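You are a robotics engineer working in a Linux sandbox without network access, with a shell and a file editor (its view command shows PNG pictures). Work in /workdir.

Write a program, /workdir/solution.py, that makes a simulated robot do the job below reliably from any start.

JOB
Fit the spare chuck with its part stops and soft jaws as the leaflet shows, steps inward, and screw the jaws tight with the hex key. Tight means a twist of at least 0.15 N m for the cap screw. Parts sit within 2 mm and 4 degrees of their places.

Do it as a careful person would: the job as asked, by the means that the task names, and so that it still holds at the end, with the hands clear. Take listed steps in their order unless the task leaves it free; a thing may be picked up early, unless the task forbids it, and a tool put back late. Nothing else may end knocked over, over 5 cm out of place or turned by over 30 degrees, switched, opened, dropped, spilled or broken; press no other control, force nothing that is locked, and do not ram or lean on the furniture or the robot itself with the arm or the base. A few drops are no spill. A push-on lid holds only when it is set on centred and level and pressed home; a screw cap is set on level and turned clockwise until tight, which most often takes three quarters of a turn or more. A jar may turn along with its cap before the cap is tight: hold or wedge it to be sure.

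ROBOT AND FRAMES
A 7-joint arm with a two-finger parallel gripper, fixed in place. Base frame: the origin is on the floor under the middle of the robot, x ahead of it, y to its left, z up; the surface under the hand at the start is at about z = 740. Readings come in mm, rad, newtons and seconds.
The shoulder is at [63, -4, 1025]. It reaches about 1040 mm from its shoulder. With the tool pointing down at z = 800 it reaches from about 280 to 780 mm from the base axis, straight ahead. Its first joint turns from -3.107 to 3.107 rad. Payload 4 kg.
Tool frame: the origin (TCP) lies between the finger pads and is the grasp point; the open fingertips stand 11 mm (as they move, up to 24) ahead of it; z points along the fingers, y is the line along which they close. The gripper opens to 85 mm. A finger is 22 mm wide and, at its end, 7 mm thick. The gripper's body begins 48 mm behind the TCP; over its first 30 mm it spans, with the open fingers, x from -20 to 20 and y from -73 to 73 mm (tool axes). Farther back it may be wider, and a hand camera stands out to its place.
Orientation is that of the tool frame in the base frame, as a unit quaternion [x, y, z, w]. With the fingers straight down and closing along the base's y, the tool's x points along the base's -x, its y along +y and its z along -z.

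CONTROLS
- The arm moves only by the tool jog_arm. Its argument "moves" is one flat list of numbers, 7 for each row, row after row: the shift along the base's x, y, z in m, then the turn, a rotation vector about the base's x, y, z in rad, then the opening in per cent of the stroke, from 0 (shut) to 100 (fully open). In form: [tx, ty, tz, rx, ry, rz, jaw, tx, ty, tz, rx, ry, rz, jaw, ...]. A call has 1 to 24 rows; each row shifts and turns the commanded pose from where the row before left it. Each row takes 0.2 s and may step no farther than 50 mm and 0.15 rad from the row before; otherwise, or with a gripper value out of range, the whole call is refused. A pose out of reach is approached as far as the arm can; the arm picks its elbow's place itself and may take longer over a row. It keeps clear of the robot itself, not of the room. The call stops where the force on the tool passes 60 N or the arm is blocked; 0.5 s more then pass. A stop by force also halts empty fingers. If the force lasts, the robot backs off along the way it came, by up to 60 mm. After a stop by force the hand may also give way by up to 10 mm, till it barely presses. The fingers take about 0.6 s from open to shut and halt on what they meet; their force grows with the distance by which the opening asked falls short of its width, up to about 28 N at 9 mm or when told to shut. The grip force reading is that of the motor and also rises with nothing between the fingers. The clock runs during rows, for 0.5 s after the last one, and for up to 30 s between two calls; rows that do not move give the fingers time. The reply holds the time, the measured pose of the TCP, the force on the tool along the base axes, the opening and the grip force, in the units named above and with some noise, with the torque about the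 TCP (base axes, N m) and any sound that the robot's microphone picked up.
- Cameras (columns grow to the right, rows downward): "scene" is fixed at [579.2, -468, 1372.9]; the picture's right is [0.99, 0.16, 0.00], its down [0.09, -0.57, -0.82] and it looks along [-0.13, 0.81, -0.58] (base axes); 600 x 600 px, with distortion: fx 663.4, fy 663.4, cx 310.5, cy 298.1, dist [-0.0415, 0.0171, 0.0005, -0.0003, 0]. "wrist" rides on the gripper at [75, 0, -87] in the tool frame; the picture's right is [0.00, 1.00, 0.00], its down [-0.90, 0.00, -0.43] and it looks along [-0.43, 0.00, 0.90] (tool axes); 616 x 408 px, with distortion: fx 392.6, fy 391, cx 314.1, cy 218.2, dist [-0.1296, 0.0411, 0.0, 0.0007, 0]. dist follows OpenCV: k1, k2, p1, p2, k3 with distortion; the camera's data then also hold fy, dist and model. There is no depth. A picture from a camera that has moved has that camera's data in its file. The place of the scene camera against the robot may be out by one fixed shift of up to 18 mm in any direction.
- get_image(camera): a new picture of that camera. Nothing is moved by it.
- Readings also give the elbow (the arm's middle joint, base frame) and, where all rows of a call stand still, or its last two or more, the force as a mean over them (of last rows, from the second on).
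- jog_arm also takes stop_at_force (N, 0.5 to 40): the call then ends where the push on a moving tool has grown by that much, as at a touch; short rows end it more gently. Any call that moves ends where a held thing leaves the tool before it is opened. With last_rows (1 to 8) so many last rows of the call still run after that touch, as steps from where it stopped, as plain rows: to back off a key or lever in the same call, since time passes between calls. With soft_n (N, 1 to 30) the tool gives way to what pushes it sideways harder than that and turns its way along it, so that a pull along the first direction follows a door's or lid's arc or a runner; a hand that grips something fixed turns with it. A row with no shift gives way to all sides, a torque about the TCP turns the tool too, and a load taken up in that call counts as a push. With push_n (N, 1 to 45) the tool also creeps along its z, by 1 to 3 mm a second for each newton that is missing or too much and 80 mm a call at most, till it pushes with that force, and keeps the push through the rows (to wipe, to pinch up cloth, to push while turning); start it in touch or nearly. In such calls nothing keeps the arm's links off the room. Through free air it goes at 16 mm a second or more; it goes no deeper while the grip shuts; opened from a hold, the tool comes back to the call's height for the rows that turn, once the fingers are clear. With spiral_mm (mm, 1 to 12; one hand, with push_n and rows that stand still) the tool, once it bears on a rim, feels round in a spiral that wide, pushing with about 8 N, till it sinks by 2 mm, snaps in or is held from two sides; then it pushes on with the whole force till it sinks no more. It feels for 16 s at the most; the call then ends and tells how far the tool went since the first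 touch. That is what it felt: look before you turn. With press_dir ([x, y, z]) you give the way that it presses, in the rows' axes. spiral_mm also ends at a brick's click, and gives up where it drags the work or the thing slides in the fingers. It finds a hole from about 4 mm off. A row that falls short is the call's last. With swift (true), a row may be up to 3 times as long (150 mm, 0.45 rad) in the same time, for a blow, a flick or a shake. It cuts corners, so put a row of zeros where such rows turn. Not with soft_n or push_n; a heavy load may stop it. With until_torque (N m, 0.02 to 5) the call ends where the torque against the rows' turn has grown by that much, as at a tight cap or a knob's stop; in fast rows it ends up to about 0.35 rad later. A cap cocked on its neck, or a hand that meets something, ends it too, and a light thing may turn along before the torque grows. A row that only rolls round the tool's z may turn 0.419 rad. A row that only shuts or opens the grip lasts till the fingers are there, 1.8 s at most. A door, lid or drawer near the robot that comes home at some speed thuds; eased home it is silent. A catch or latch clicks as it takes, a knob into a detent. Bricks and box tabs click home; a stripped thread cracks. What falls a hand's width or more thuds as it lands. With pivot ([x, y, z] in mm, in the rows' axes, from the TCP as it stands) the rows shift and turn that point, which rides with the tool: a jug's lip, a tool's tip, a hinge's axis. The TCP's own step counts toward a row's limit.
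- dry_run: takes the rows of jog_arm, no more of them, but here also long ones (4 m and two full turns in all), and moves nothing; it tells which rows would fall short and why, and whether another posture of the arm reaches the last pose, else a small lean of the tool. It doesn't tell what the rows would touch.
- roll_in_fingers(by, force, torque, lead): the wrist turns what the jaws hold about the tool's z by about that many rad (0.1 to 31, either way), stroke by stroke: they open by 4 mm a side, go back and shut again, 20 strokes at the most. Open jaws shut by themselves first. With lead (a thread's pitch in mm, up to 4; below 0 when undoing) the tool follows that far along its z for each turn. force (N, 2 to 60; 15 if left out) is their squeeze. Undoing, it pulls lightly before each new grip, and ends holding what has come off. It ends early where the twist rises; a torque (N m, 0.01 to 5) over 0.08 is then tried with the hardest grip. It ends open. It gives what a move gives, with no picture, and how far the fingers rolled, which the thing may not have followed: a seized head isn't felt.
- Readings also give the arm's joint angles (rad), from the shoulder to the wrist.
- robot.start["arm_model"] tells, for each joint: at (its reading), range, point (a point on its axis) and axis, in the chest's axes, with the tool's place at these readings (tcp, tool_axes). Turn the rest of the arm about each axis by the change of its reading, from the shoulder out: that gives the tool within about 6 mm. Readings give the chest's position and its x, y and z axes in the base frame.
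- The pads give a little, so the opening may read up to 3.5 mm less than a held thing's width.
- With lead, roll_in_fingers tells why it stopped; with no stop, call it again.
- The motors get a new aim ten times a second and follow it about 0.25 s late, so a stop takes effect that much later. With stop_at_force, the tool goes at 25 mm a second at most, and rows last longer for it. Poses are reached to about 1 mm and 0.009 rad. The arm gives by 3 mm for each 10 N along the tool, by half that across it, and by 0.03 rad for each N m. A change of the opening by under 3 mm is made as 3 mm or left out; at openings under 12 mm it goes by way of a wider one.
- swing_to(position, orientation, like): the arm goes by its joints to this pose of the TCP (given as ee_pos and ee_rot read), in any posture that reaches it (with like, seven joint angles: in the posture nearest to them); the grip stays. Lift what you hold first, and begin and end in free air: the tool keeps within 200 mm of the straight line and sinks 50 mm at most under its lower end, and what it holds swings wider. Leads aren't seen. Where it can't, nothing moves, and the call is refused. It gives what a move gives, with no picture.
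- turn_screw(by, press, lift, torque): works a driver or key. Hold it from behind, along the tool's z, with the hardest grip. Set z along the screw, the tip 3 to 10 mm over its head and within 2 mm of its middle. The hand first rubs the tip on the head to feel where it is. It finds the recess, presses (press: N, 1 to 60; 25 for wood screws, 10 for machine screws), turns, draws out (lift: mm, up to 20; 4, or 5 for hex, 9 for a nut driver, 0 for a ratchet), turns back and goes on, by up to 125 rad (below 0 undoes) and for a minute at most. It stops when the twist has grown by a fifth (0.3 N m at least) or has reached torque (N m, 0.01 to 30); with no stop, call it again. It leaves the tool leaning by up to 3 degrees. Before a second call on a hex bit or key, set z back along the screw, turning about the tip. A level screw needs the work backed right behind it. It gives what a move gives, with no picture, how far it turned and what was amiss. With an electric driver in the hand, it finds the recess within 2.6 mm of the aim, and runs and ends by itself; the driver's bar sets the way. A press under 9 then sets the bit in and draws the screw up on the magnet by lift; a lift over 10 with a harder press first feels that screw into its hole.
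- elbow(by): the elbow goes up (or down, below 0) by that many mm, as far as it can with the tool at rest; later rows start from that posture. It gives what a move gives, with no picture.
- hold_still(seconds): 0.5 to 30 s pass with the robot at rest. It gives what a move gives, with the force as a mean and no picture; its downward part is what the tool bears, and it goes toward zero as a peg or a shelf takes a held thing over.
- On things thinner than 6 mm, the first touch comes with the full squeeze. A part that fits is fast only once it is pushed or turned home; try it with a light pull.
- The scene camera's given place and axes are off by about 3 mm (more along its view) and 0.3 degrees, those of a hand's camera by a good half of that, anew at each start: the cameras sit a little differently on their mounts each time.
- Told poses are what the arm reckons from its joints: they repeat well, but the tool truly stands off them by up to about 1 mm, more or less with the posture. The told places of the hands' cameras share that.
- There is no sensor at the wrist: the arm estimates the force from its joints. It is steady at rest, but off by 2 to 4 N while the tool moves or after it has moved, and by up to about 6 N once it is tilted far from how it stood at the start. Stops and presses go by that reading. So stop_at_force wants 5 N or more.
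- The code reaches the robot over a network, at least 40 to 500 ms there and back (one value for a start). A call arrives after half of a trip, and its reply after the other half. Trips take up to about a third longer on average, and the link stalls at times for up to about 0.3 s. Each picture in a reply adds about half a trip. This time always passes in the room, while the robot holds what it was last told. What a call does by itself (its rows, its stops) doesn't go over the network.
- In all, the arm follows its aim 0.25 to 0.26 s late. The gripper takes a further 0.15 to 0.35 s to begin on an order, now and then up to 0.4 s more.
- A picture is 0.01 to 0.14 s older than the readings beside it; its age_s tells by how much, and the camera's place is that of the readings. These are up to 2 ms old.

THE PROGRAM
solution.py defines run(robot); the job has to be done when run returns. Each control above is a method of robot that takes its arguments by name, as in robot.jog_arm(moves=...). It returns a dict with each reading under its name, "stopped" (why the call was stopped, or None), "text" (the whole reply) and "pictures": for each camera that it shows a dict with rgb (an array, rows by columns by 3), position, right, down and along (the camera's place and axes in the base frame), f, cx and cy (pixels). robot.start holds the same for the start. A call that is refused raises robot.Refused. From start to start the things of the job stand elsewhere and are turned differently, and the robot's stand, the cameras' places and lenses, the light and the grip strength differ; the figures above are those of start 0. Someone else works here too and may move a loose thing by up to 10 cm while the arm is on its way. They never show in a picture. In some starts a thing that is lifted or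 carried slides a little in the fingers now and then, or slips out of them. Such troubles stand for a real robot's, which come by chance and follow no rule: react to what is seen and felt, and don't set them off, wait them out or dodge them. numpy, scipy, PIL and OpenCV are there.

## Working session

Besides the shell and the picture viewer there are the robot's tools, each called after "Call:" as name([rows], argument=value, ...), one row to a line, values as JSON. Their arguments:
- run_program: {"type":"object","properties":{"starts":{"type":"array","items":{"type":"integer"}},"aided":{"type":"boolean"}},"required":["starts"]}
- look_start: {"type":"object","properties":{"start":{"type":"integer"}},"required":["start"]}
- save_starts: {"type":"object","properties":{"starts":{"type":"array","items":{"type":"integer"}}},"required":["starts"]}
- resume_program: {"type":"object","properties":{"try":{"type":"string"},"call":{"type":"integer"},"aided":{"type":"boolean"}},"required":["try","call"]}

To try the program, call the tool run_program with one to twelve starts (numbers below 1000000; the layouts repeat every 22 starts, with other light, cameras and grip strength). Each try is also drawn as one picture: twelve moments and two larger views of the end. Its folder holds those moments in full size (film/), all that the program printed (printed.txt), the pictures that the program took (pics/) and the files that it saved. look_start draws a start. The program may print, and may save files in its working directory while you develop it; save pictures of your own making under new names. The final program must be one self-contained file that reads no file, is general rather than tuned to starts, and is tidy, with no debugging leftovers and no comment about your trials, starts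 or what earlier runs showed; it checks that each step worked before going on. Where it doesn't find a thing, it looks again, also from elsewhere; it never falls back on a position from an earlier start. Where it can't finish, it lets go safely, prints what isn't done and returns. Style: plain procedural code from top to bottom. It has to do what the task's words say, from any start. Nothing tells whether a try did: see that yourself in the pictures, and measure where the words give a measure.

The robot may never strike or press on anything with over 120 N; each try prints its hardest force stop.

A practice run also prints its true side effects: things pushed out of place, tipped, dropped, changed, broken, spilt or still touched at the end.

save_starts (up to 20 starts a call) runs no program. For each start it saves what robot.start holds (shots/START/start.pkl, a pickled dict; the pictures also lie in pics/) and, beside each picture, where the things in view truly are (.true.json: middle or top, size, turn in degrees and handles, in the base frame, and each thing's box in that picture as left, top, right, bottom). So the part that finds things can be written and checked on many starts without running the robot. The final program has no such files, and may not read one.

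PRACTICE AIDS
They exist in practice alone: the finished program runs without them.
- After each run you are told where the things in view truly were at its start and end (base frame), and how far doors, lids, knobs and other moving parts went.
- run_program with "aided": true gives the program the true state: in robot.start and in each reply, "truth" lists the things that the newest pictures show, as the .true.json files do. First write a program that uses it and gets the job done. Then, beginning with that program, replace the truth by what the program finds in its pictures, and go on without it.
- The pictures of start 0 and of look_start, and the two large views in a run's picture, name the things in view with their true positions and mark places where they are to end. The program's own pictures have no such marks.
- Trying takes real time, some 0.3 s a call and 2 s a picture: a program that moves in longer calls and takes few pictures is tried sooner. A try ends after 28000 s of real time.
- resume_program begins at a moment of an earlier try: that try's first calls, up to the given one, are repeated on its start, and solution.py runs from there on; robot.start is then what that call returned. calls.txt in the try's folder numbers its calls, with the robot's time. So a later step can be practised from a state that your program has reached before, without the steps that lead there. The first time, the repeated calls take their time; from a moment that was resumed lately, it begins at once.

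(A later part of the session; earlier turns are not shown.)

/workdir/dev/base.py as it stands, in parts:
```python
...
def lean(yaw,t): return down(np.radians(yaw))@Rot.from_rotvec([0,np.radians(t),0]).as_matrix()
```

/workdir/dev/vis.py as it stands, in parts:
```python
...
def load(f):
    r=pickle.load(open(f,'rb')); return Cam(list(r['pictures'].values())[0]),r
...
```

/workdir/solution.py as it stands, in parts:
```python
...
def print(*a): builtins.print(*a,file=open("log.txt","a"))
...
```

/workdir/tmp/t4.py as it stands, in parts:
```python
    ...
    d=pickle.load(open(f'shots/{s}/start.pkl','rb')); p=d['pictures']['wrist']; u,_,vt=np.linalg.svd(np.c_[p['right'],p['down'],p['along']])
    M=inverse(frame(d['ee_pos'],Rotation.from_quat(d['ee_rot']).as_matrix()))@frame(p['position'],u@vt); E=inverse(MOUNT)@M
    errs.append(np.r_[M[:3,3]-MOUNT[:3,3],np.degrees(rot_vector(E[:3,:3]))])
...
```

View /workdir/tmp/a.png

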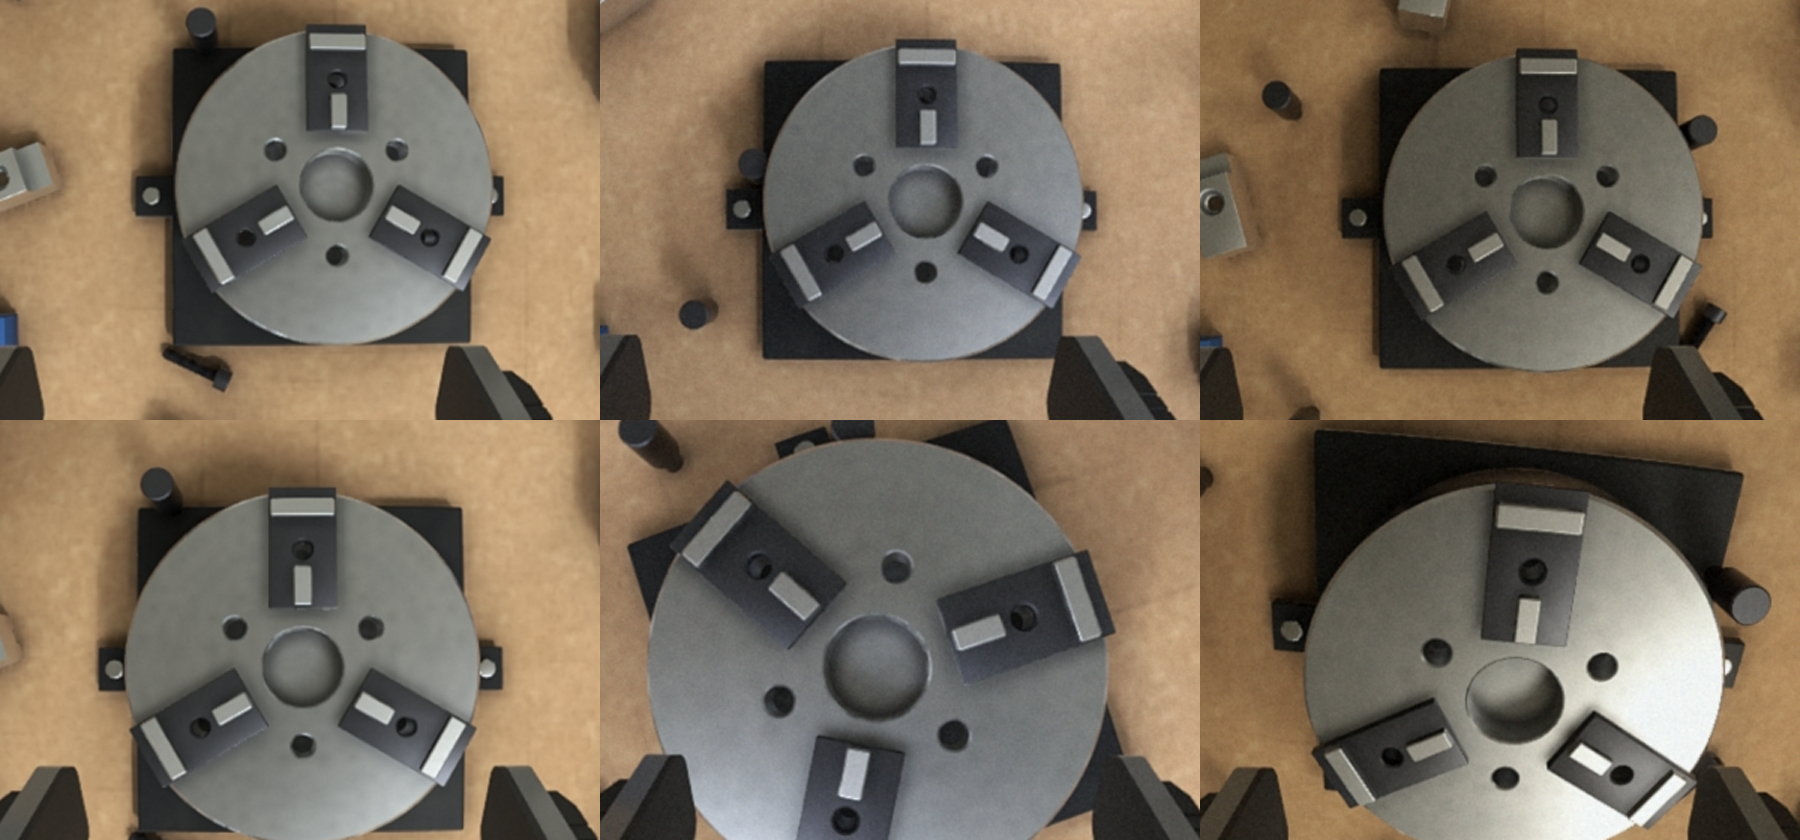

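```bash
cd /workdir; cat > dev/p0_head.py <<'E'
"""Fit the spare chuck: part stops, soft jaws (steps inward), cap screws, then tighten with the hex key.

Lengths are in mm and angles in rad. A pose is a 4 x 4 matrix in the base frame. A thing is a dict
with its kind and its pose T. The dict `job` carries the robot and all that is known of the table.
"""
import cv2
import numpy as np
from scipy.spatial.transform import Rotation

E
cat > dev/p1_geometry.py <<'E'

# ---------------------------------------------------------------- geometry

UP = np.array([0.0, 0.0, 1.0])
FLAT = np.array([1.0, 1.0, 0.0])


def unit(v):
    return v / np.maximum(np.linalg.norm(v, axis=-1, keepdims=True), 1e-9)


def wrap(a):
    return (a + np.pi) % (2 * np.pi) - np.pi


def ramp(x, low, high):
    return np.clip((x - low) / (high - low), 0, 1)


def heading(a):
    return np.array([np.cos(a), np.sin(a), 0.0])


def bearing(v):
    return np.arctan2(v[1], v[0])


def rot_y(a):
    c, s = np.cos(a), np.sin(a)
    return np.array([[c, 0, s], [0, 1.0, 0], [-s, 0, c]])


def rot_z(a):
    c, s = np.cos(a), np.sin(a)
    return np.array([[c, -s, 0], [s, c, 0], [0, 0, 1.0]])


def rot(vector):
    return cv2.Rodrigues(np.array(vector, float))[0]


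def rot_vector(R):
    return Rotation.from_matrix(R).as_rotvec()


def frame(p, R=np.eye(3)):
    T = np.eye(4)
    T[:3, :3], T[:3, 3] = R, p
    return T


def inverse(T):
    return frame(-T[:3, :3].T @ T[:3, 3], T[:3, :3].T)


def apply(T, points):
    return np.asarray(points, float) @ T[:3, :3].T + T[:3, 3]


def shifted(T, by):
    return frame(T[:3, 3] + by, T[:3, :3])


def backed(T, by):
    return shifted(T, -by * T[:3, 2])


def apart(a, b):
    """The level distance between two poses."""
    return np.linalg.norm(a[:2, 3] - b[:2, 3])


def hand_axes(yaw, lean=0.0):
    """The tool pointing down with its x along yaw, its tip then swung toward that way by lean."""
    return rot_z(yaw) @ np.diag([1.0, -1.0, -1.0]) @ rot_y(lean)


def adjust(misses, spread, noise):
    """Robust least squares for small corrections that are expected within spread of zero."""
    spread = np.array(spread, float)
    x = np.zeros(len(spread))
    slope = np.array([misses(step) - misses(x) for step in 0.01 * np.diag(spread)]).T * 100
    for _ in range(4):
        miss = misses(x * spread)
        weight = 0.15 / (noise ** 2 + miss ** 2)
        x -= np.linalg.solve(slope.T @ (weight[:, None] * slope) + np.eye(len(x)), slope.T @ (weight * miss) + x)
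    return x * spread


# ---------------------------------------------------------------- shapes

# Boxes and upright cylinders: (is round, middle x y z, half size x y z). Stops, screws and the key
# have their origin at the tip, a jaw has its step toward -x, the chuck its origin on its face.
SHAPES = {
    'stop': [(1, 0, 0, 6.5, 4.9, 4.9, 6.5), (1, 0, 0, 27, 8, 8, 14)],
    'screw': [(1, 0, 0, 17.5, 4, 4, 17.5), (1, 0, 0, 39, 6.5, 6.5, 4)],
    'jaw': [(0, -21.5, 0, 10, 6.5, 13, 10), (0, 6.5, 0, 15, 21.5, 13, 15)],
    'key': [(1, 0, 0, 39.5, 3.2, 3.2, 39.5), (0, 0, 0, 87, 35, 8, 8)],
    'key block': [(0, 0, 0, 23, 36, 36, 23)],
    'stop block': [(0, 0, 0, 11, 66, 20, 11)],
    'screw block': [(0, 0, 0, 13, 66, 20, 13)],
    'chuck': [(1, 0, 0, -24.5, 80, 80, 24.5), (0, 0, 0, -55, 85, 85, 6), (0, 0, 0, -54, 12, 108, 7)],
    'master jaw': [(0, 52.5, 0, 2.5, 26.5, 15, 2.5), (0, 35.5, 0, 7, 8.2, 3.7, 1.5), (0, 70, 0, 7, 3.7, 14, 1.5)],
    'leaflet': [(0, 50, 0, 152, 50, 212, 152)],
}
CHUCK_HEIGHT = 61.0
THIRDS = [frame([0, 0, 0], rot_z(k * 2 * np.pi / 3)) for k in range(3)]


def corners(part):
    """The corners of a box, or points round both ends of a cylinder."""
    turns = np.arange(24) * np.pi / 12
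    ring = np.c_[np.cos(turns), np.sin(turns)] if part[0] else np.array([[1, 1], [-1, 1], [-1, -1], [1, -1]])
    return np.vstack([np.c_[ring, np.full(len(ring), z)] for z in (-1, 1)]) * part[4:] + part[1:4]


def all_corners(kind):
    return np.vstack([corners(part) for part in SHAPES[kind]])


def middle(thing):
    points = all_corners(thing['kind'])
    return apply(thing['T'], (points.min(0) + points.max(0)) / 2)


def solids(things):
    """The boxes and cylinders of these things, stacked for distance()."""
    poses = np.array([t['T'] @ frame(part[1:4]) for t in things for part in SHAPES[t['kind']]]).reshape(-1, 4, 4)
    parts = np.array([part for t in things for part in SHAPES[t['kind']]], float).reshape(-1, 7)
    return poses, parts[:, 0] > 0, parts[:, 4:]


def distance(solid, points):
    """Each point's distance from the nearest solid, negative inside."""
    poses, is_round, half = solid
    gap = np.maximum(points.min(0) - poses[:, :3, 3], poses[:, :3, 3] - points.max(0)).max(1)
    near = gap < np.linalg.norm(half, axis=1) + 40
    poses, is_round, half = poses[near], is_round[near], half[near]
    local = np.abs((points - poses[:, None, :3, 3]) @ poses[:, :3, :3])
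    local[is_round, :, 0] = np.hypot(local[is_round, :, 0], local[is_round, :, 1])
    local[is_round, :, 1] = 0
    over = local - half[:, None]
    signed = np.linalg.norm(np.maximum(over, 0), axis=2) + np.minimum(over.max(2), 0)
    return signed.min(0, initial=40.0)


def skin(part, spacing):
    """Points all over the surface of a box or cylinder."""
    half = np.array(part[4:], float)
    grid = np.meshgrid(*[np.linspace(-1, 1, int(2 * h / spacing) + 2) for h in half])
    points = np.stack(grid, -1).reshape(-1, 3)
    points = points[np.abs(points).max(1) > 0.999]
    if part[0]:
        points[:, :2] = unit(points[:, :2]) * np.abs(points[:, :2]).max(1, keepdims=True)
    return points * half + part[1:4]


def finger_tip(opening):
    """How far the fingertips stand ahead of the TCP."""
    return np.sqrt(57.15 ** 2 - (opening / 2 - 5.8) ** 2) - 32.85


def finger_parts(opening):
    """The fingers and their links as boxes in the tool frame."""
    y, tip = opening / 2, finger_tip(opening)
    link = min(y + 33, 73)
    parts = []
    for side in (1, -1):
        parts += [(0, 0, side * (y + 3.8), tip - 19, 11, 3.8, 19),
                  (0, 0, side * (y + 11), tip - 24, 9, 3.5, 15),
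                  (0, 0, side * (y + link + 5) / 2, (tip - 34 - 70) / 2, 19, (link - y - 5) / 2, (tip + 36) / 2)]
    return parts


HAND_BODY = [(0, 0, 0, -68, 20, 46, 20), (1, 0, 0, -115, 41, 41, 35), (1, 0, 0, -255, 48, 48, 105),
             (0, -43, 0, -97, 11, 16, 23), (0, 79, 0, -94, 19, 14, 16), (0, 50, 0, -145, 32, 48, 35)]
E
cat > dev/p2_vision.py <<'E'


# ---------------------------------------------------------------- pictures

MOUNT = frame([75, 0, -87], np.array([[0, -0.9023, -0.4311], [1, 0, 0], [0, -0.4311, 0.9023]]))
# The colour layer in which a kind's edges are sought, and the map that is high inside them.
LOOKS = {'stop': ('grey', 'black'), 'screw': ('grey', 'black'), 'jaw': ('tan', 'bright'), 'key': ('unred', 'red'),
         'key block': ('tan', 'blue'), 'stop block': ('tan', 'blue'), 'screw block': ('tan', 'blue')}


def project(pic, points, pose=None):
    pose = pic['pose'] if pose is None else pose
    q = (points - pose[:3, 3]) @ pose[:3, :3]
    depth = np.maximum(q[..., 2], 1.0)
    x, y = np.clip(q[..., 0] / depth, -3, 3), np.clip(q[..., 1] / depth, -3, 3)
    k1, k2, p1, p2, k3 = pic['dist']
    r2 = np.minimum(x * x + y * y, 1.5)
    bend = 1 + r2 * (k1 + r2 * (k2 + r2 * k3))
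    bent = [x * bend + 2 * p1 * x * y + p2 * (r2 + 2 * x * x), y * bend + p1 * (r2 + 2 * y * y) + 2 * p2 * x * y]
    return np.stack(bent, -1) * pic['focus'] + pic['centre']


def sample(layer, uv):
    uv = uv.astype(np.float32)
    if uv.size == 0:
        return np.zeros(uv.shape[:-1])
    grid = uv.reshape(len(uv), -1, 2)
    return cv2.remap(layer, grid, None, cv2.INTER_LINEAR).reshape(uv.shape[:-1])


def blur(layer, sigma):
    return cv2.GaussianBlur(layer, (0, 0), sigma)


def paint_hull(layer, uv, value):
    cv2.fillConvexPoly(layer, cv2.convexHull(np.round(uv * 16).astype(np.int32)), value, shift=4)


def develop(shot, trim=np.eye(4), opening=None):
    """A camera's picture with its pose and lens, and colour maps measured against the bare table."""
    u, _, vt = np.linalg.svd(np.c_[shot['right'], shot['down'], shot['along']])
    told = frame(shot['position'], u @ vt)
    pic = {'told': told, 'pose': told @ trim, 'focus': np.array([shot['f'], shot.get('fy', shot['f'])]),
           'centre': np.array([shot['cx'], shot['cy']]), 'dist': shot.get('dist', [0] * 5)}
    rgb = np.asarray(shot['rgb'], np.float32)
    pic['open'] = np.zeros(rgb.shape[:2], np.float32)
    pic['open'][3:-3, 3:-3] = 1
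    if opening is not None:
        for part in finger_parts(opening):
            paint_hull(pic['open'], project(pic, corners(part), MOUNT @ trim), 0)
        pic['open'] = cv2.erode(pic['open'], np.ones((7, 7)))
    soft = blur(rgb, 0.7)
    logs, light = np.log(soft + 6), np.log(soft.mean(2) + 6)
    warm, rosy = logs[..., 0] - logs[..., 2], logs[..., 0] - logs[..., 1]
    wood = (warm > 0.3) & (warm < 0.9) & (rosy > 0.08) & (rosy < 0.45) & (light > 4)
    usual = [np.median(a[wood]) for a in (light, warm, rosy)] if wood.sum() > 2000 else [4.95, 0.5, 0.22]
    shade, warm, rosy = light - usual[0], warm - usual[1], rosy - usual[2]
    level = np.exp(usual[0])
    cold, dark = ramp(-warm, 0.15, 0.33), ramp(-shade, 0.65, 1.05)
    pic['blue'], pic['red'] = ramp(-warm, 0.8, 1.05), ramp(rosy, 0.25, 0.5)
    plain = (1 - pic['blue']) * (1 - pic['red'])
    pic['wood'] = (1 - cold) * (1 - dark) * plain
    pic['black'] = np.maximum(cold, dark) * plain * ramp(-shade, -0.1, 0.3)
    pic['bright'] = cold * plain * ramp(shade, -0.7, -0.35)
    pic['grey'] = rgb.mean(2) / level
    pic['tan'] = (soft[..., 0] * np.exp(-usual[1]) - soft[..., 2]) / level * 1.5
    pic['unred'] = (soft[..., 1] - soft[..., 0] * np.exp(-usual[2])) / level
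    pic['shade'], pic['warm'] = shade, warm
    return {name: a.astype(np.float32) if np.shape(a) == rgb.shape[:2] else a for name, a in pic.items()}


def trace(layer, uv, normals, reach, either=0.0):
    """The steepest rise of the layer along each normal within reach pixels: its offset and its height."""
    steps = np.arange(-reach - 1, reach + 1.01, 0.5)
    line = uv[:, None] + steps[:, None] * normals[:, None]
    side = (normals @ [[0, 1], [-1, 0]])[:, None]
    profile = sum(sample(layer, line + k * side) for k in (-1, 0, 1)) / 3
    rise = profile[:, 2:] - profile[:, :-2]
    rise = np.maximum(rise, -either * rise)
    k = (rise * (1 - 0.4 * (steps[1:-1] / reach) ** 2))[:, 1:-1].argmax(1) + 1
    before, peak, after = (rise[np.arange(len(k)), k + i] for i in (-1, 0, 1))
    between = np.clip(0.25 * (before - after) / np.minimum(before - 2 * peak + after, -1e-6), -0.5, 0.5)
    return steps[k + 1] + between, peak


def in_sight(pic, points, solid):
    """Which points lie in the picture, with neither a finger nor one of these solids before them."""
    if len(points) == 0:
        return np.zeros(0, bool)
    ways = unit(pic['pose'][:3, 3] - points)[:, None] * np.r_[4:40:4, 40:110:9][:, None] + points[:, None]
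    blocked = distance(solid, ways.reshape(-1, 3)).reshape(len(points), -1).min(1) < 0.8
    return (sample(pic['open'], project(pic, points)) > 0.99) & ~blocked


def outline(pic, thing):
    """Points on a thing's outline (of a jaw: on its upper faces), their outward normals in the picture,
    and points a little inside them."""
    kind, T = thing['kind'], thing['T']
    hulls = []
    for part in SHAPES[kind]:
        points = apply(T, corners(part))
        if kind == 'jaw':
            points = points[np.argsort(points[:, 2])[4:]]
        uv = project(pic, points)
        order = cv2.convexHull(uv.astype(np.float32), clockwise=False, returnPoints=False).ravel()
        sides = np.roll(uv[order], -1, 0) - uv[order]
        hulls.append((points[order], uv[order], np.linalg.norm(sides, axis=1), unit(sides) @ [[0, -1], [1, 0]]))
    found = []
    for i, (points, uv, lengths, normals) in enumerate(hulls):
        ends = np.cumsum(lengths)
        along = np.arange(1.0, ends[-1], max(2.5, ends[-1] / 70))
        k = np.searchsorted(ends, along)
        back = ((ends[k] - along) / lengths[k])[:, None]
        spots = points[k] * back + np.roll(points, -1, 0)[k] * (1 - back)
        keep = np.full(len(spots), kind != 'key' or i == 1)
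        for _, other, _, outward in hulls[:i] + hulls[i + 1:]:
            if kind != 'key':
                keep &= ((project(pic, spots)[:, None] - other) * outward).sum(2).max(1) > 1.0
        inner = spots + 2.5 * unit(points.mean(0) - spots)
        found.append(np.c_[spots, normals[k], inner][keep])
    found = np.vstack(found)
    return found[:, :3], found[:, 3:5], found[:, 5:]


def edges(pic, thing, solid, reach):
    """A thing's visible outline points and what the picture shows at them."""
    points, normals, inner = outline(pic, thing)
    seen = in_sight(pic, points, solid)
    points, normals, inner = points[seen], normals[seen], inner[seen]
    layer, filling = LOOKS[thing['kind']]
    uv = project(pic, points)
    offset, rise = trace(pic[layer], uv, normals, reach, either=0.8 if layer == 'grey' else 0.0)
    return {'pic': pic, 'points': points, 'normals': normals, 'uv': uv + offset[:, None] * normals,
            'offset': offset, 'rise': rise, 'filled': sample(pic[filling], project(pic, inner)),
            'share': seen.mean() if len(seen) else 0.0}


def edge_misses(mark, points, pose=None):
    good = mark['rise'] > 0.035
    return ((project(mark['pic'], points[good], pose) - mark['uv'][good]) * mark['normals'][good]).sum(1)


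def fit(thing, pics, solid, spread, reaches, axes=np.eye(3)):
    """The thing moved onto its edges in the pictures. spread: how far it may shift and turn along the axes."""
    for reach in reaches:
        marks = [edges(pic, thing, solid, reach) for pic in pics]
        pivot = middle(thing)

        def motion(x):
            return frame(pivot + axes @ x[:3], rot(axes @ x[3:])) @ frame(-pivot)

        def misses(x):
            return np.concatenate([edge_misses(mark, apply(motion(x), mark['points'])) for mark in marks])

        thing = dict(thing, T=motion(adjust(misses, np.array(spread) + 1e-6, reach / 5)) @ thing['T'])
    return thing


def agreement(thing, pics, solid):
    """How well the pictures show the thing there (0 to 1), and how many whole views of it they add up to."""
    marks = [edges(pic, thing, solid, 3) for pic in pics]
    offset, rise, filled = (np.concatenate([m[name] for m in marks]) for name in ('offset', 'rise', 'filled'))
    if len(offset) == 0:
        return 0.0, 0.0
    hits = ramp(rise, 0.02, 0.06) * ramp(-np.abs(offset), -2.0, -0.8)
    return float(hits.mean() * ramp(filled.mean(), 0.2, 0.75)), sum(mark['share'] for mark in marks)


# ---------------------------------------------------------------- the chuck and the hand camera

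def plan_grid(pic, area, z):
    """Where the cells of a level map at height z lie in the picture. area: x0, y0, cell size, columns, rows."""
    x0, y0, cell, columns, rows = area
    x, y = np.meshgrid(x0 + cell * np.arange(columns), y0 + cell * np.arange(rows))
    return project(pic, np.dstack([x, y, np.full(x.shape, z)]))


def peaks(score, least, radius, most):
    """The best local maxima of a map, as rows and columns."""
    top = (score >= cv2.dilate(score, np.ones((2 * radius + 1,) * 2))) & (score > least)
    return sorted(zip(*np.nonzero(top)), key=lambda cell: -score[cell])[:most]


def chuck_guesses(pic, z):
    """Places that look like a bright face with three dark bars, as (score, pose), the best first."""
    area = x0, y0, cell, _, _ = (-600.0, -1000.0, 2.5, 680, 800)
    uv = plan_grid(pic, area, z)
    seen = sample(pic['open'], uv) > 0.99
    if not seen.any():
        return []
    view = sample(pic['shade'], uv)
    view[~seen] = view[seen].mean()
    x, y = np.meshgrid(*[np.arange(-31, 32) * cell] * 2)
    ring = ((np.hypot(x, y) < 74) & (np.hypot(x, y) > 20)).astype(np.float32)
    ring /= ring.sum()
    contrast = np.sqrt(np.maximum(cv2.filter2D(view ** 2, -1, ring) - cv2.filter2D(view, -1, ring) ** 2, 0) + 0.01)
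    turns, scores = np.radians(np.arange(0, 120, 6)), []
    for turn in turns:
        face = np.ones(x.shape)
        for a in turn + np.arange(3) * 2 * np.pi / 3:
            u, w = x * np.cos(a) + y * np.sin(a), np.abs(y * np.cos(a) - x * np.sin(a))
            face[((u > 26) & (w < 14.5)) | (np.hypot(u + 35, w) < 5)] = 0
            face[((u > 27) & (u < 44) & (w < 4)) | ((u > 66) & (w < 14))] = 0.6
        face -= (face * ring).sum()
        scores.append(cv2.filter2D(view, -1, face * ring / np.sqrt((face ** 2 * ring).sum())) / contrast * seen)
    best, which = np.max(scores, 0), np.argmax(scores, 0)
    return [(best[j, i], frame([x0 + i * cell, y0 + j * cell, z], rot_z(turns[which[j, i]])))
            for j, i in peaks(best, 0.35, 30, 4)]


def straight(a, b, outward, count, sign):
    """Edge model rows: point, direction along, direction outward, and whether outside is brighter."""
    share = (np.arange(count)[:, None] + 0.5) / count
    rest = np.r_[unit(np.subtract(b, a, dtype=float)), outward, sign]
    return np.c_[np.array(a) * (1 - share) + np.array(b) * share, np.tile(rest, (count, 1))]


def rectangle(x0, x1, y, z, counts, sign):
    return np.vstack([straight([x0 + 1.5, s * y, z], [x1 - 1.5, s * y, z], [0, s, 0], counts[0], sign) for s in (1, -1)]
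                     + [straight([x, 1.5 - y, z], [x, y - 1.5, z], [s, 0, 0], counts[1], sign)
                        for x, s in ((x0, -1), (x1, 1))])


def arc(x, radius, z, turns, sign):
    out = np.c_[np.cos(turns), np.sin(turns), 0 * turns]
    return np.c_[out * radius + [x, 0, z], np.cross(UP, out), out, np.full(len(turns), sign)]


def chuck_edges():
    master = rectangle(26, 79, 15, 5.06, (16, 8), 1)
    third = np.vstack([arc(0, 80.1, -1.2, np.radians(np.linspace(20, 100, 24)), -1),
                       arc(-35.06, 5.26, -0.5, np.arange(12) * np.pi / 6, 1), master[master[:, 0] < 66],
                       rectangle(27.4, 43.75, 3.73, 8.5, (7, 3), -1), rectangle(66.4, 73.85, 13.8, 8.5, (3, 12), -1)])
    return np.vstack([np.c_[third[:, :9] @ np.kron(np.eye(3), T[:3, :3].T), third[:, 9]] for T in THIRDS])


def open_finger_edges():
    x, tip, y, outer = FINGER
    return np.vstack([row for s in (1, -1) for row in (
        straight([-8, s * y, tip], [8, s * y, tip], [0, 0, 1], 10, 1),
        straight([-x, s * y, tip - 3], [-x, s * y, tip - 25], [-1, 0, 0], 12, 1),
        straight([x, s * (y + 1.5), tip], [x, s * (outer - 1.5), tip], [0, 0, 1], 5, 1),
        straight([x, s * outer, tip - 2], [x, s * outer, tip - 9], [0, s, 0], 5, 1))])


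FINGER = (9.55, 9.38, 41.9, 50.2)


def model_marks(pic, model, T, reach, pose=None):
    """What the picture shows at the rows of an edge model that stands at T."""
    points = apply(T, model[:, :3])
    uv = project(pic, points, pose)
    along, outward = (project(pic, points + 0.2 * model[:, k:k + 3] @ T[:3, :3].T, pose) - uv for k in (3, 6))
    normals = unit(along) @ [[0, 1], [-1, 0]]
    normals *= np.sign((normals * outward).sum(1) * model[:, 9])[:, None]
    offset, rise = trace(pic['grey'], uv, normals, reach)
    return {'pic': pic, 'points': model[:, :3], 'normals': normals, 'uv': uv + offset[:, None] * normals,
            'offset': offset, 'rise': rise}


def chuck_marks(pic, chuck, solid, reach):
    """The chuck's edges whose side walls are hidden from the camera, and the rims of its holes."""
    model = chuck_edges()
    away = ((apply(inverse(chuck), pic['pose'][:3, 3]) - model[:, :3]) * model[:, 6:9]).sum(1) < 0
    usable = (away | (model[:, 2] == -0.5)) & in_sight(pic, apply(chuck, model[:, :3]), solid)
    return model_marks(pic, model[usable], chuck, reach)


def calibrate(chuck, trim, pics, reaches):
    """The chuck's pose and the hand camera's offset on its mount that best suit these pictures,
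    which were taken with the fingers wide open."""
    for reach in reaches:
        for pic in pics:
            pic['pose'] = pic['told'] @ trim
        faces = [chuck_marks(pic, chuck, solids([]), reach) for pic in pics]
        fingers = [model_marks(pic, open_finger_edges(), np.eye(4), max(reach, 4), MOUNT @ trim) for pic in pics]
        before = np.r_[trim[:3, 3], rot_vector(trim[:3, :3])]

        def poses(x):
            return chuck @ frame(x[:3], rot_z(x[3])), frame(x[4:7], rot(x[7:]))

        def misses(x):
            T, offset = poses(x)
            return np.concatenate([edge_misses(m, apply(T, m['points']), m['pic']['told'] @ offset) for m in faces]
                                  + [edge_misses(m, m['points'], MOUNT @ offset) for m in fingers])

        chuck, trim = poses(adjust(misses, [20, 20, 10, 0.1] + [0.7] * 3 + [0.0012] * 3, max(reach / 4, 0.6)))
    for pic in pics:
        pic['pose'] = pic['told'] @ trim
    return chuck, trim


def chuck_agreement(pic, chuck):
    mark = chuck_marks(pic, chuck, solids([]), 3)
    return ((mark['rise'] > 0.05) & (np.abs(mark['offset']) < 1.2)).sum() / max(len(mark['rise']), 100)


def square_to_plate(chuck, pics):
    """The chuck's pose turned by thirds so that its y runs through the lugs of its black plate."""
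    spots = [(x, y, -49) for x in (-76, 76) for y in (-76, 76)] + [(x, y, -52) for x in (-8, 8) for y in (-102, 102)]

    def blackness(T):
        return sum(sample(pic['black'] * pic['open'], project(pic, apply(T, spots))).sum() for pic in pics)

    return max((chuck @ third for third in THIRDS), key=blackness)
E
cat > tmp/lib.py <<'E'
import pickle, glob, time, sys, os
for _f in sorted(glob.glob('/workdir/dev/p[0-3]_*.py')): exec(compile(open(_f).read(),_f,'exec'))
np.set_printoptions(suppress=True,linewidth=200,precision=2)
def loadpic(f,trim=np.eye(4),opening=None):
    r=pickle.load(open(f,'rb')); shot=r['pictures']['wrist']
    p=develop(shot,trim,opening if opening is not None else r['arm']['gripper_width']); p['rgb']=shot['rgb']; p['truth']=r.get('truth'); return p
E
cat > tmp/t5.py <<'E'
exec(open('/workdir/tmp/lib.py').read())
out={}
for s in sorted(int(d.split('/')[1]) for d in glob.glob('data/*')):
    t=time.time()
    pics=[loadpic(f) for f in sorted(glob.glob(f'data/{s}/[cs]?.pkl'))]
    g=chuck_guesses(pics[0],801.); t1=time.time()-t
    C,trim=calibrate(g[0][1],np.eye(4),pics[:1],(8,5,3)); a=chuck_agreement(pics[0],C)
    C=square_to_plate(C,pics[:1])
    C,trim=calibrate(C,trim,pics,(6,4,2,2))
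    print(s,[round(float(x[0]),2) for x in g],round(a,2),C[:3,3],round(np.degrees(bearing(C[:3,0])),2),trim[:3,3],np.degrees(rot_vector(trim[:3,:3])),np.round([chuck_agreement(p,C) for p in pics],2),round(t1,1),round(time.time()-t,1))
    out[s]=(C,trim)
pickle.dump(out,open('tmp/cal.pkl','wb'))
E
python tmp/t5.py
```

```text
0 [0.69, 0.42] 0.96 [572.55 289.56 801.47] 45.0 [-0.62  0.47 -0.94] [-0.04 -0.12 -0.05] [0.97 0.95 0.92 0.89 0.96 0.18 0.92 0.98 0.76 0.  ] 0.7 0.9
1 [0.67] 0.9 [713.92  78.38 800.94] 45.14 [ 0.76 -1.15 -2.37] [0.02 0.03 0.07] [0.91 0.88 0.79 0.94 0.85 0.94 0.86 0.89 0.92 0.  ] 0.6 0.8
2 [0.63, 0.39, 0.37] 0.89 [ 431.52 -431.61  800.71] -45.09 [ 0.29 -1.26 -4.14] [-0.19  0.09 -0.05] [0.89 0.89 0.84 0.81 0.89 0.13 0.92 0.93 0.89 0.  ] 0.6 0.8
3 [0.66, 0.4, 0.39, 0.36] 0.88 [360.26 431.6  801.39] 45.03 [-1.83  1.32  0.29] [ 0.03  0.01 -0.  ] [0.88 0.83 0.87 0.82 0.87 0.   0.9  0.9  0.91 0.  ] 0.6 0.8
5 [0.71, 0.37] 0.92 [610.23 199.61 801.07] -0.0 [ 0.03  1.94 -1.  ] [0.03 0.02 0.07] [0.92 0.86 0.88 0.88 0.9  0.   0.89 0.91 0.94 0.  ] 0.6 0.8
8 [0.66, 0.39, 0.38, 0.35] 0.89 [430.78 361.02 800.27] 45.04 [ 1.37 -1.38 -1.29] [0.06 0.12 0.03] [0.91 0.91 0.86 0.81 0.86 0.07 0.91 0.91 0.94 0.  ] 0.6 0.7
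10 [0.68, 0.39, 0.39, 0.38] 0.89 [360.06 501.86 801.42] 45.02 [-2.08 -0.61  2.84] [ 0.11 -0.09  0.15] [0.89 0.85 0.87 0.88 0.89 0.   0.89 0.91 0.92 0.  ] 0.6 0.8
11 [0.77, 0.39] 0.97 [659.48 199.73 800.85] -0.06 [ 1.44  0.86 -1.73] [-0.09 -0.1   0.1 ] [0.97 0.95 0.92 0.92 0.94 0.02 0.94 0.99 0.98 0.  ] 0.6 0.8
13 [0.69, 0.39, 0.37] 0.9 [660.14 149.53 801.12] -0.07 [-0.59  0.84 -0.22] [-0.02  0.01 -0.18] [0.9  0.82 0.88 0.86 0.89 0.   0.89 0.9  0.91 0.  ] 0.6 0.8
15 [0.69, 0.4, 0.39] 0.91 [299.69 609.82 800.87] 90.02 [-0.01 -0.01  2.63] [0.02 0.07 0.15] [0.91 0.85 0.84 0.93 0.91 0.   0.87 0.94 0.92] 0.6 0.7
17 [0.63, 0.38, 0.35] 0.91 [431.36 431.37 800.98] 44.93 [ 0.4  -0.98  1.18] [0.15 0.22 0.06] [0.93 0.82 0.86 0.8  0.87 0.1  0.91 0.89 0.83 0.  ] 0.6 0.8
18 [0.7, 0.4, 0.38, 0.37] 0.89 [660.07 151.   802.28] 0.11 [-0.28 -0.04 -2.14] [-0.13  0.12 -0.05] [0.88 0.84 0.88 0.82 0.86 0.12 0.9  0.91 0.88 0.  ] 0.6 0.8
```

```bash
cd /workdir; python - <<'E'
s=open('dev/p1_geometry.py').read()
old=s[s.index('def adjust'):s.index('# ---------------------------------------------------------------- shapes')]
new='''def adjust(misses, spread, noise, start=0.0):
    """Robust least squares for small corrections that are expected within spread of zero."""
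    spread = np.array(spread, float)
    x = start / spread
    slope = (np.array([misses(x * spread + step) for step in 0.01 * np.diag(spread)]) - misses(x * spread)).T * 100
    for _ in range(4):
        miss = misses(x * spread)
        weight = 0.15 / (noise ** 2 + miss ** 2)
        x -= np.linalg.solve(slope.T @ (weight[:, None] * slope) + np.eye(len(x)), slope.T @ (weight * miss) + x)
    return x * spread


'''
open('dev/p1_geometry.py','w').write(s.replace(old,new))
s=open('dev/p2_vision.py').read()
s=s.replace("before = np.r_[trim[:3, 3], rot_vector(trim[:3, :3])]","start = np.r_[0, 0, 0, 0, trim[:3, 3], rot_vector(trim[:3, :3])]")
s=s.replace("[20, 20, 10, 0.1] + [0.7] * 3 + [0.0012] * 3, max(reach / 4, 0.6)))","[20, 20, 10, 0.1] + [1.5] * 3 + [0.002] * 3, max(reach / 4, 0.6), start))")
open('dev/p2_vision.py','w').write(s)
E
cat > tmp/t6.py <<'E'
exec(open('/workdir/tmp/lib.py').read())
from scipy.optimize import least_squares
cal=pickle.load(open('tmp/cal.pkl','rb'))
P={s:[loadpic(f) for f in sorted(glob.glob(f'data/{s}/[cs]?.pkl'))] for s in cal}
for s in P:
    for p in P[s]:
        for k in ('rgb','blue','red','wood','bright','tan','unred','shade','warm'): del p[k]
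real=open_finger_edges
open_finger_edges=lambda:real()[:1]
res={}
for s in cal:
    res[s]=calibrate(cal[s][0],np.eye(4),P[s],(4,3,2,2))
    C,trim=res[s]; print(s,C[:3,3],round(np.degrees(bearing(C[:3,0])),2),trim[:3,3],np.degrees(rot_vector(trim[:3,:3])),'| tool frame',MOUNT[:3,:3]@trim[:3,3])
open_finger_edges=real
for it in range(3):
    M={s:[model_marks(p,real(),np.eye(4),6-it,MOUNT@res[s][1]) for p in P[s]] for s in P}
    def r(F):
        global FINGER
        FINGER=F; pts=real()[:,:3]
        return np.concatenate([edge_misses(m,pts,MOUNT@res[s][1]) for s in P for m in M[s]])
    FINGER=least_squares(r,FINGER,loss='soft_l1').x; print(FINGER)
pts=real()[:,:3]
for s in P:
    f=lambda d:np.concatenate([edge_misses(m,pts+d,MOUNT@res[s][1]) for m in M[s]])
    o=least_squares(f,np.zeros(3),loss='soft_l1',f_scale=0.3); print(s,o.x,np.median(abs(o.fun)).round(2))
R=np.array([[np.median(np.array([m['offset'] for m in M[s]]),0)] for s in P])[:,0]; print(np.median(R,0).reshape(2,-1))
E
python tmp/t6.py
```

```text
0 [572.53 289.55 801.45] 45.0 [-0.9   0.24 -0.95] [-0.09 -0.06 -0.02] | tool frame [ 0.19 -0.9  -0.96]
1 [713.97  78.39 800.69] 45.15 [ 0.8  -1.01 -2.01] [0.07 0.03 0.05] | tool frame [ 1.77  0.8  -1.38]
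2 [ 431.5  -431.58  800.76] -45.13 [ 0.66 -1.2  -4.16] [-0.18  0.02 -0.02] | tool frame [ 2.88  0.66 -3.23]
3 [360.26 431.64 801.11] 45.04 [-2.02  0.94  0.59] [-0.04  0.05  0.01] | tool frame [-1.1  -2.02  0.13]
5 [610.26 199.64 800.83] -0.02 [ 0.19  1.67 -0.77] [-0.01 -0.02  0.09] | tool frame [-1.17  0.19 -1.41]
8 [430.78 361.08 799.77] 45.06 [ 1.48 -1.66 -0.64] [0.03 0.1  0.02] | tool frame [1.78 1.48 0.14]
10 [360.07 501.89 801.3 ] 45.01 [-1.87 -0.7   2.97] [ 0.1  -0.13  0.15] | tool frame [-0.65 -1.87  2.98]
11 [659.51 199.7  801.05] -0.09 [ 1.78  1.71 -1.81] [ 0.09 -0.17  0.13] | tool frame [-0.76  1.78 -2.37]
13 [660.21 149.57 800.72] -0.01 [-0.25  0.51  0.24] [-0.07 -0.06 -0.25] | tool frame [-0.56 -0.25 -0.  ]
15 [299.67 609.92 800.27] 90.01 [ 0.42 -0.39  3.34] [-0.03 -0.02  0.16] | tool frame [-1.08  0.42  3.18]
17 [431.36 431.42 800.62] 44.93 [ 0.63 -1.42  1.61] [0.08 0.18 0.05] | tool frame [0.59 0.63 2.06]
18 [660.06 151.   802.2 ] 0.13 [-0.45 -0.03 -2.03] [-0.13  0.16 -0.07] | tool frame [ 0.9  -0.45 -1.82]
[ 9.57  9.62 41.88 50.22]
[ 9.57  9.63 41.88 50.19]
[ 9.57  9.63 41.88 50.18]
0 [ 0.17 -0.2  -0.27] 0.13
1 [-0.23  0.05  0.09] 0.17
2 [-0.1   0.22 -0.31] 0.17
3 [ 0.17 -0.12  0.08] 0.1
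5 [0.13 0.09 0.01] 0.1
8 [-0.06  0.08  0.4 ] 0.11
10 [ 0.05  0.11 -0.2 ] 0.1
11 [-0.48  0.18 -0.47] 0.13
13 [0.06 0.26 0.19] 0.14
15 [-0.01  0.24  0.44] 0.11
17 [0.15 0.16 0.17] 0.11
18 [-0.06 -0.06 -0.16] 0.1
[[-0.84 -0.22 -0.11 -0.16 -0.15 -0.15 -0.05 -0.07 -0.09 -0.07 -0.37 -0.29 -0.26 -0.23 -0.35 -0.32 -0.27 -0.31 -0.32 -0.33 -0.36 -0.36  0.41  0.11  0.02  0.28  0.29  0.05  0.01  0.07  0.1   0.84]
 [-0.31  0.15  0.31  0.22  0.19  0.25  0.24  0.34  0.29  0.19  0.18  0.26  0.26  0.22  0.35  0.17  0.37  0.24  0.35  0.3   0.34  0.28  0.46  0.16  0.38  0.38  0.33 -0.54 -0.52 -0.5  -0.51  1.03]]
```

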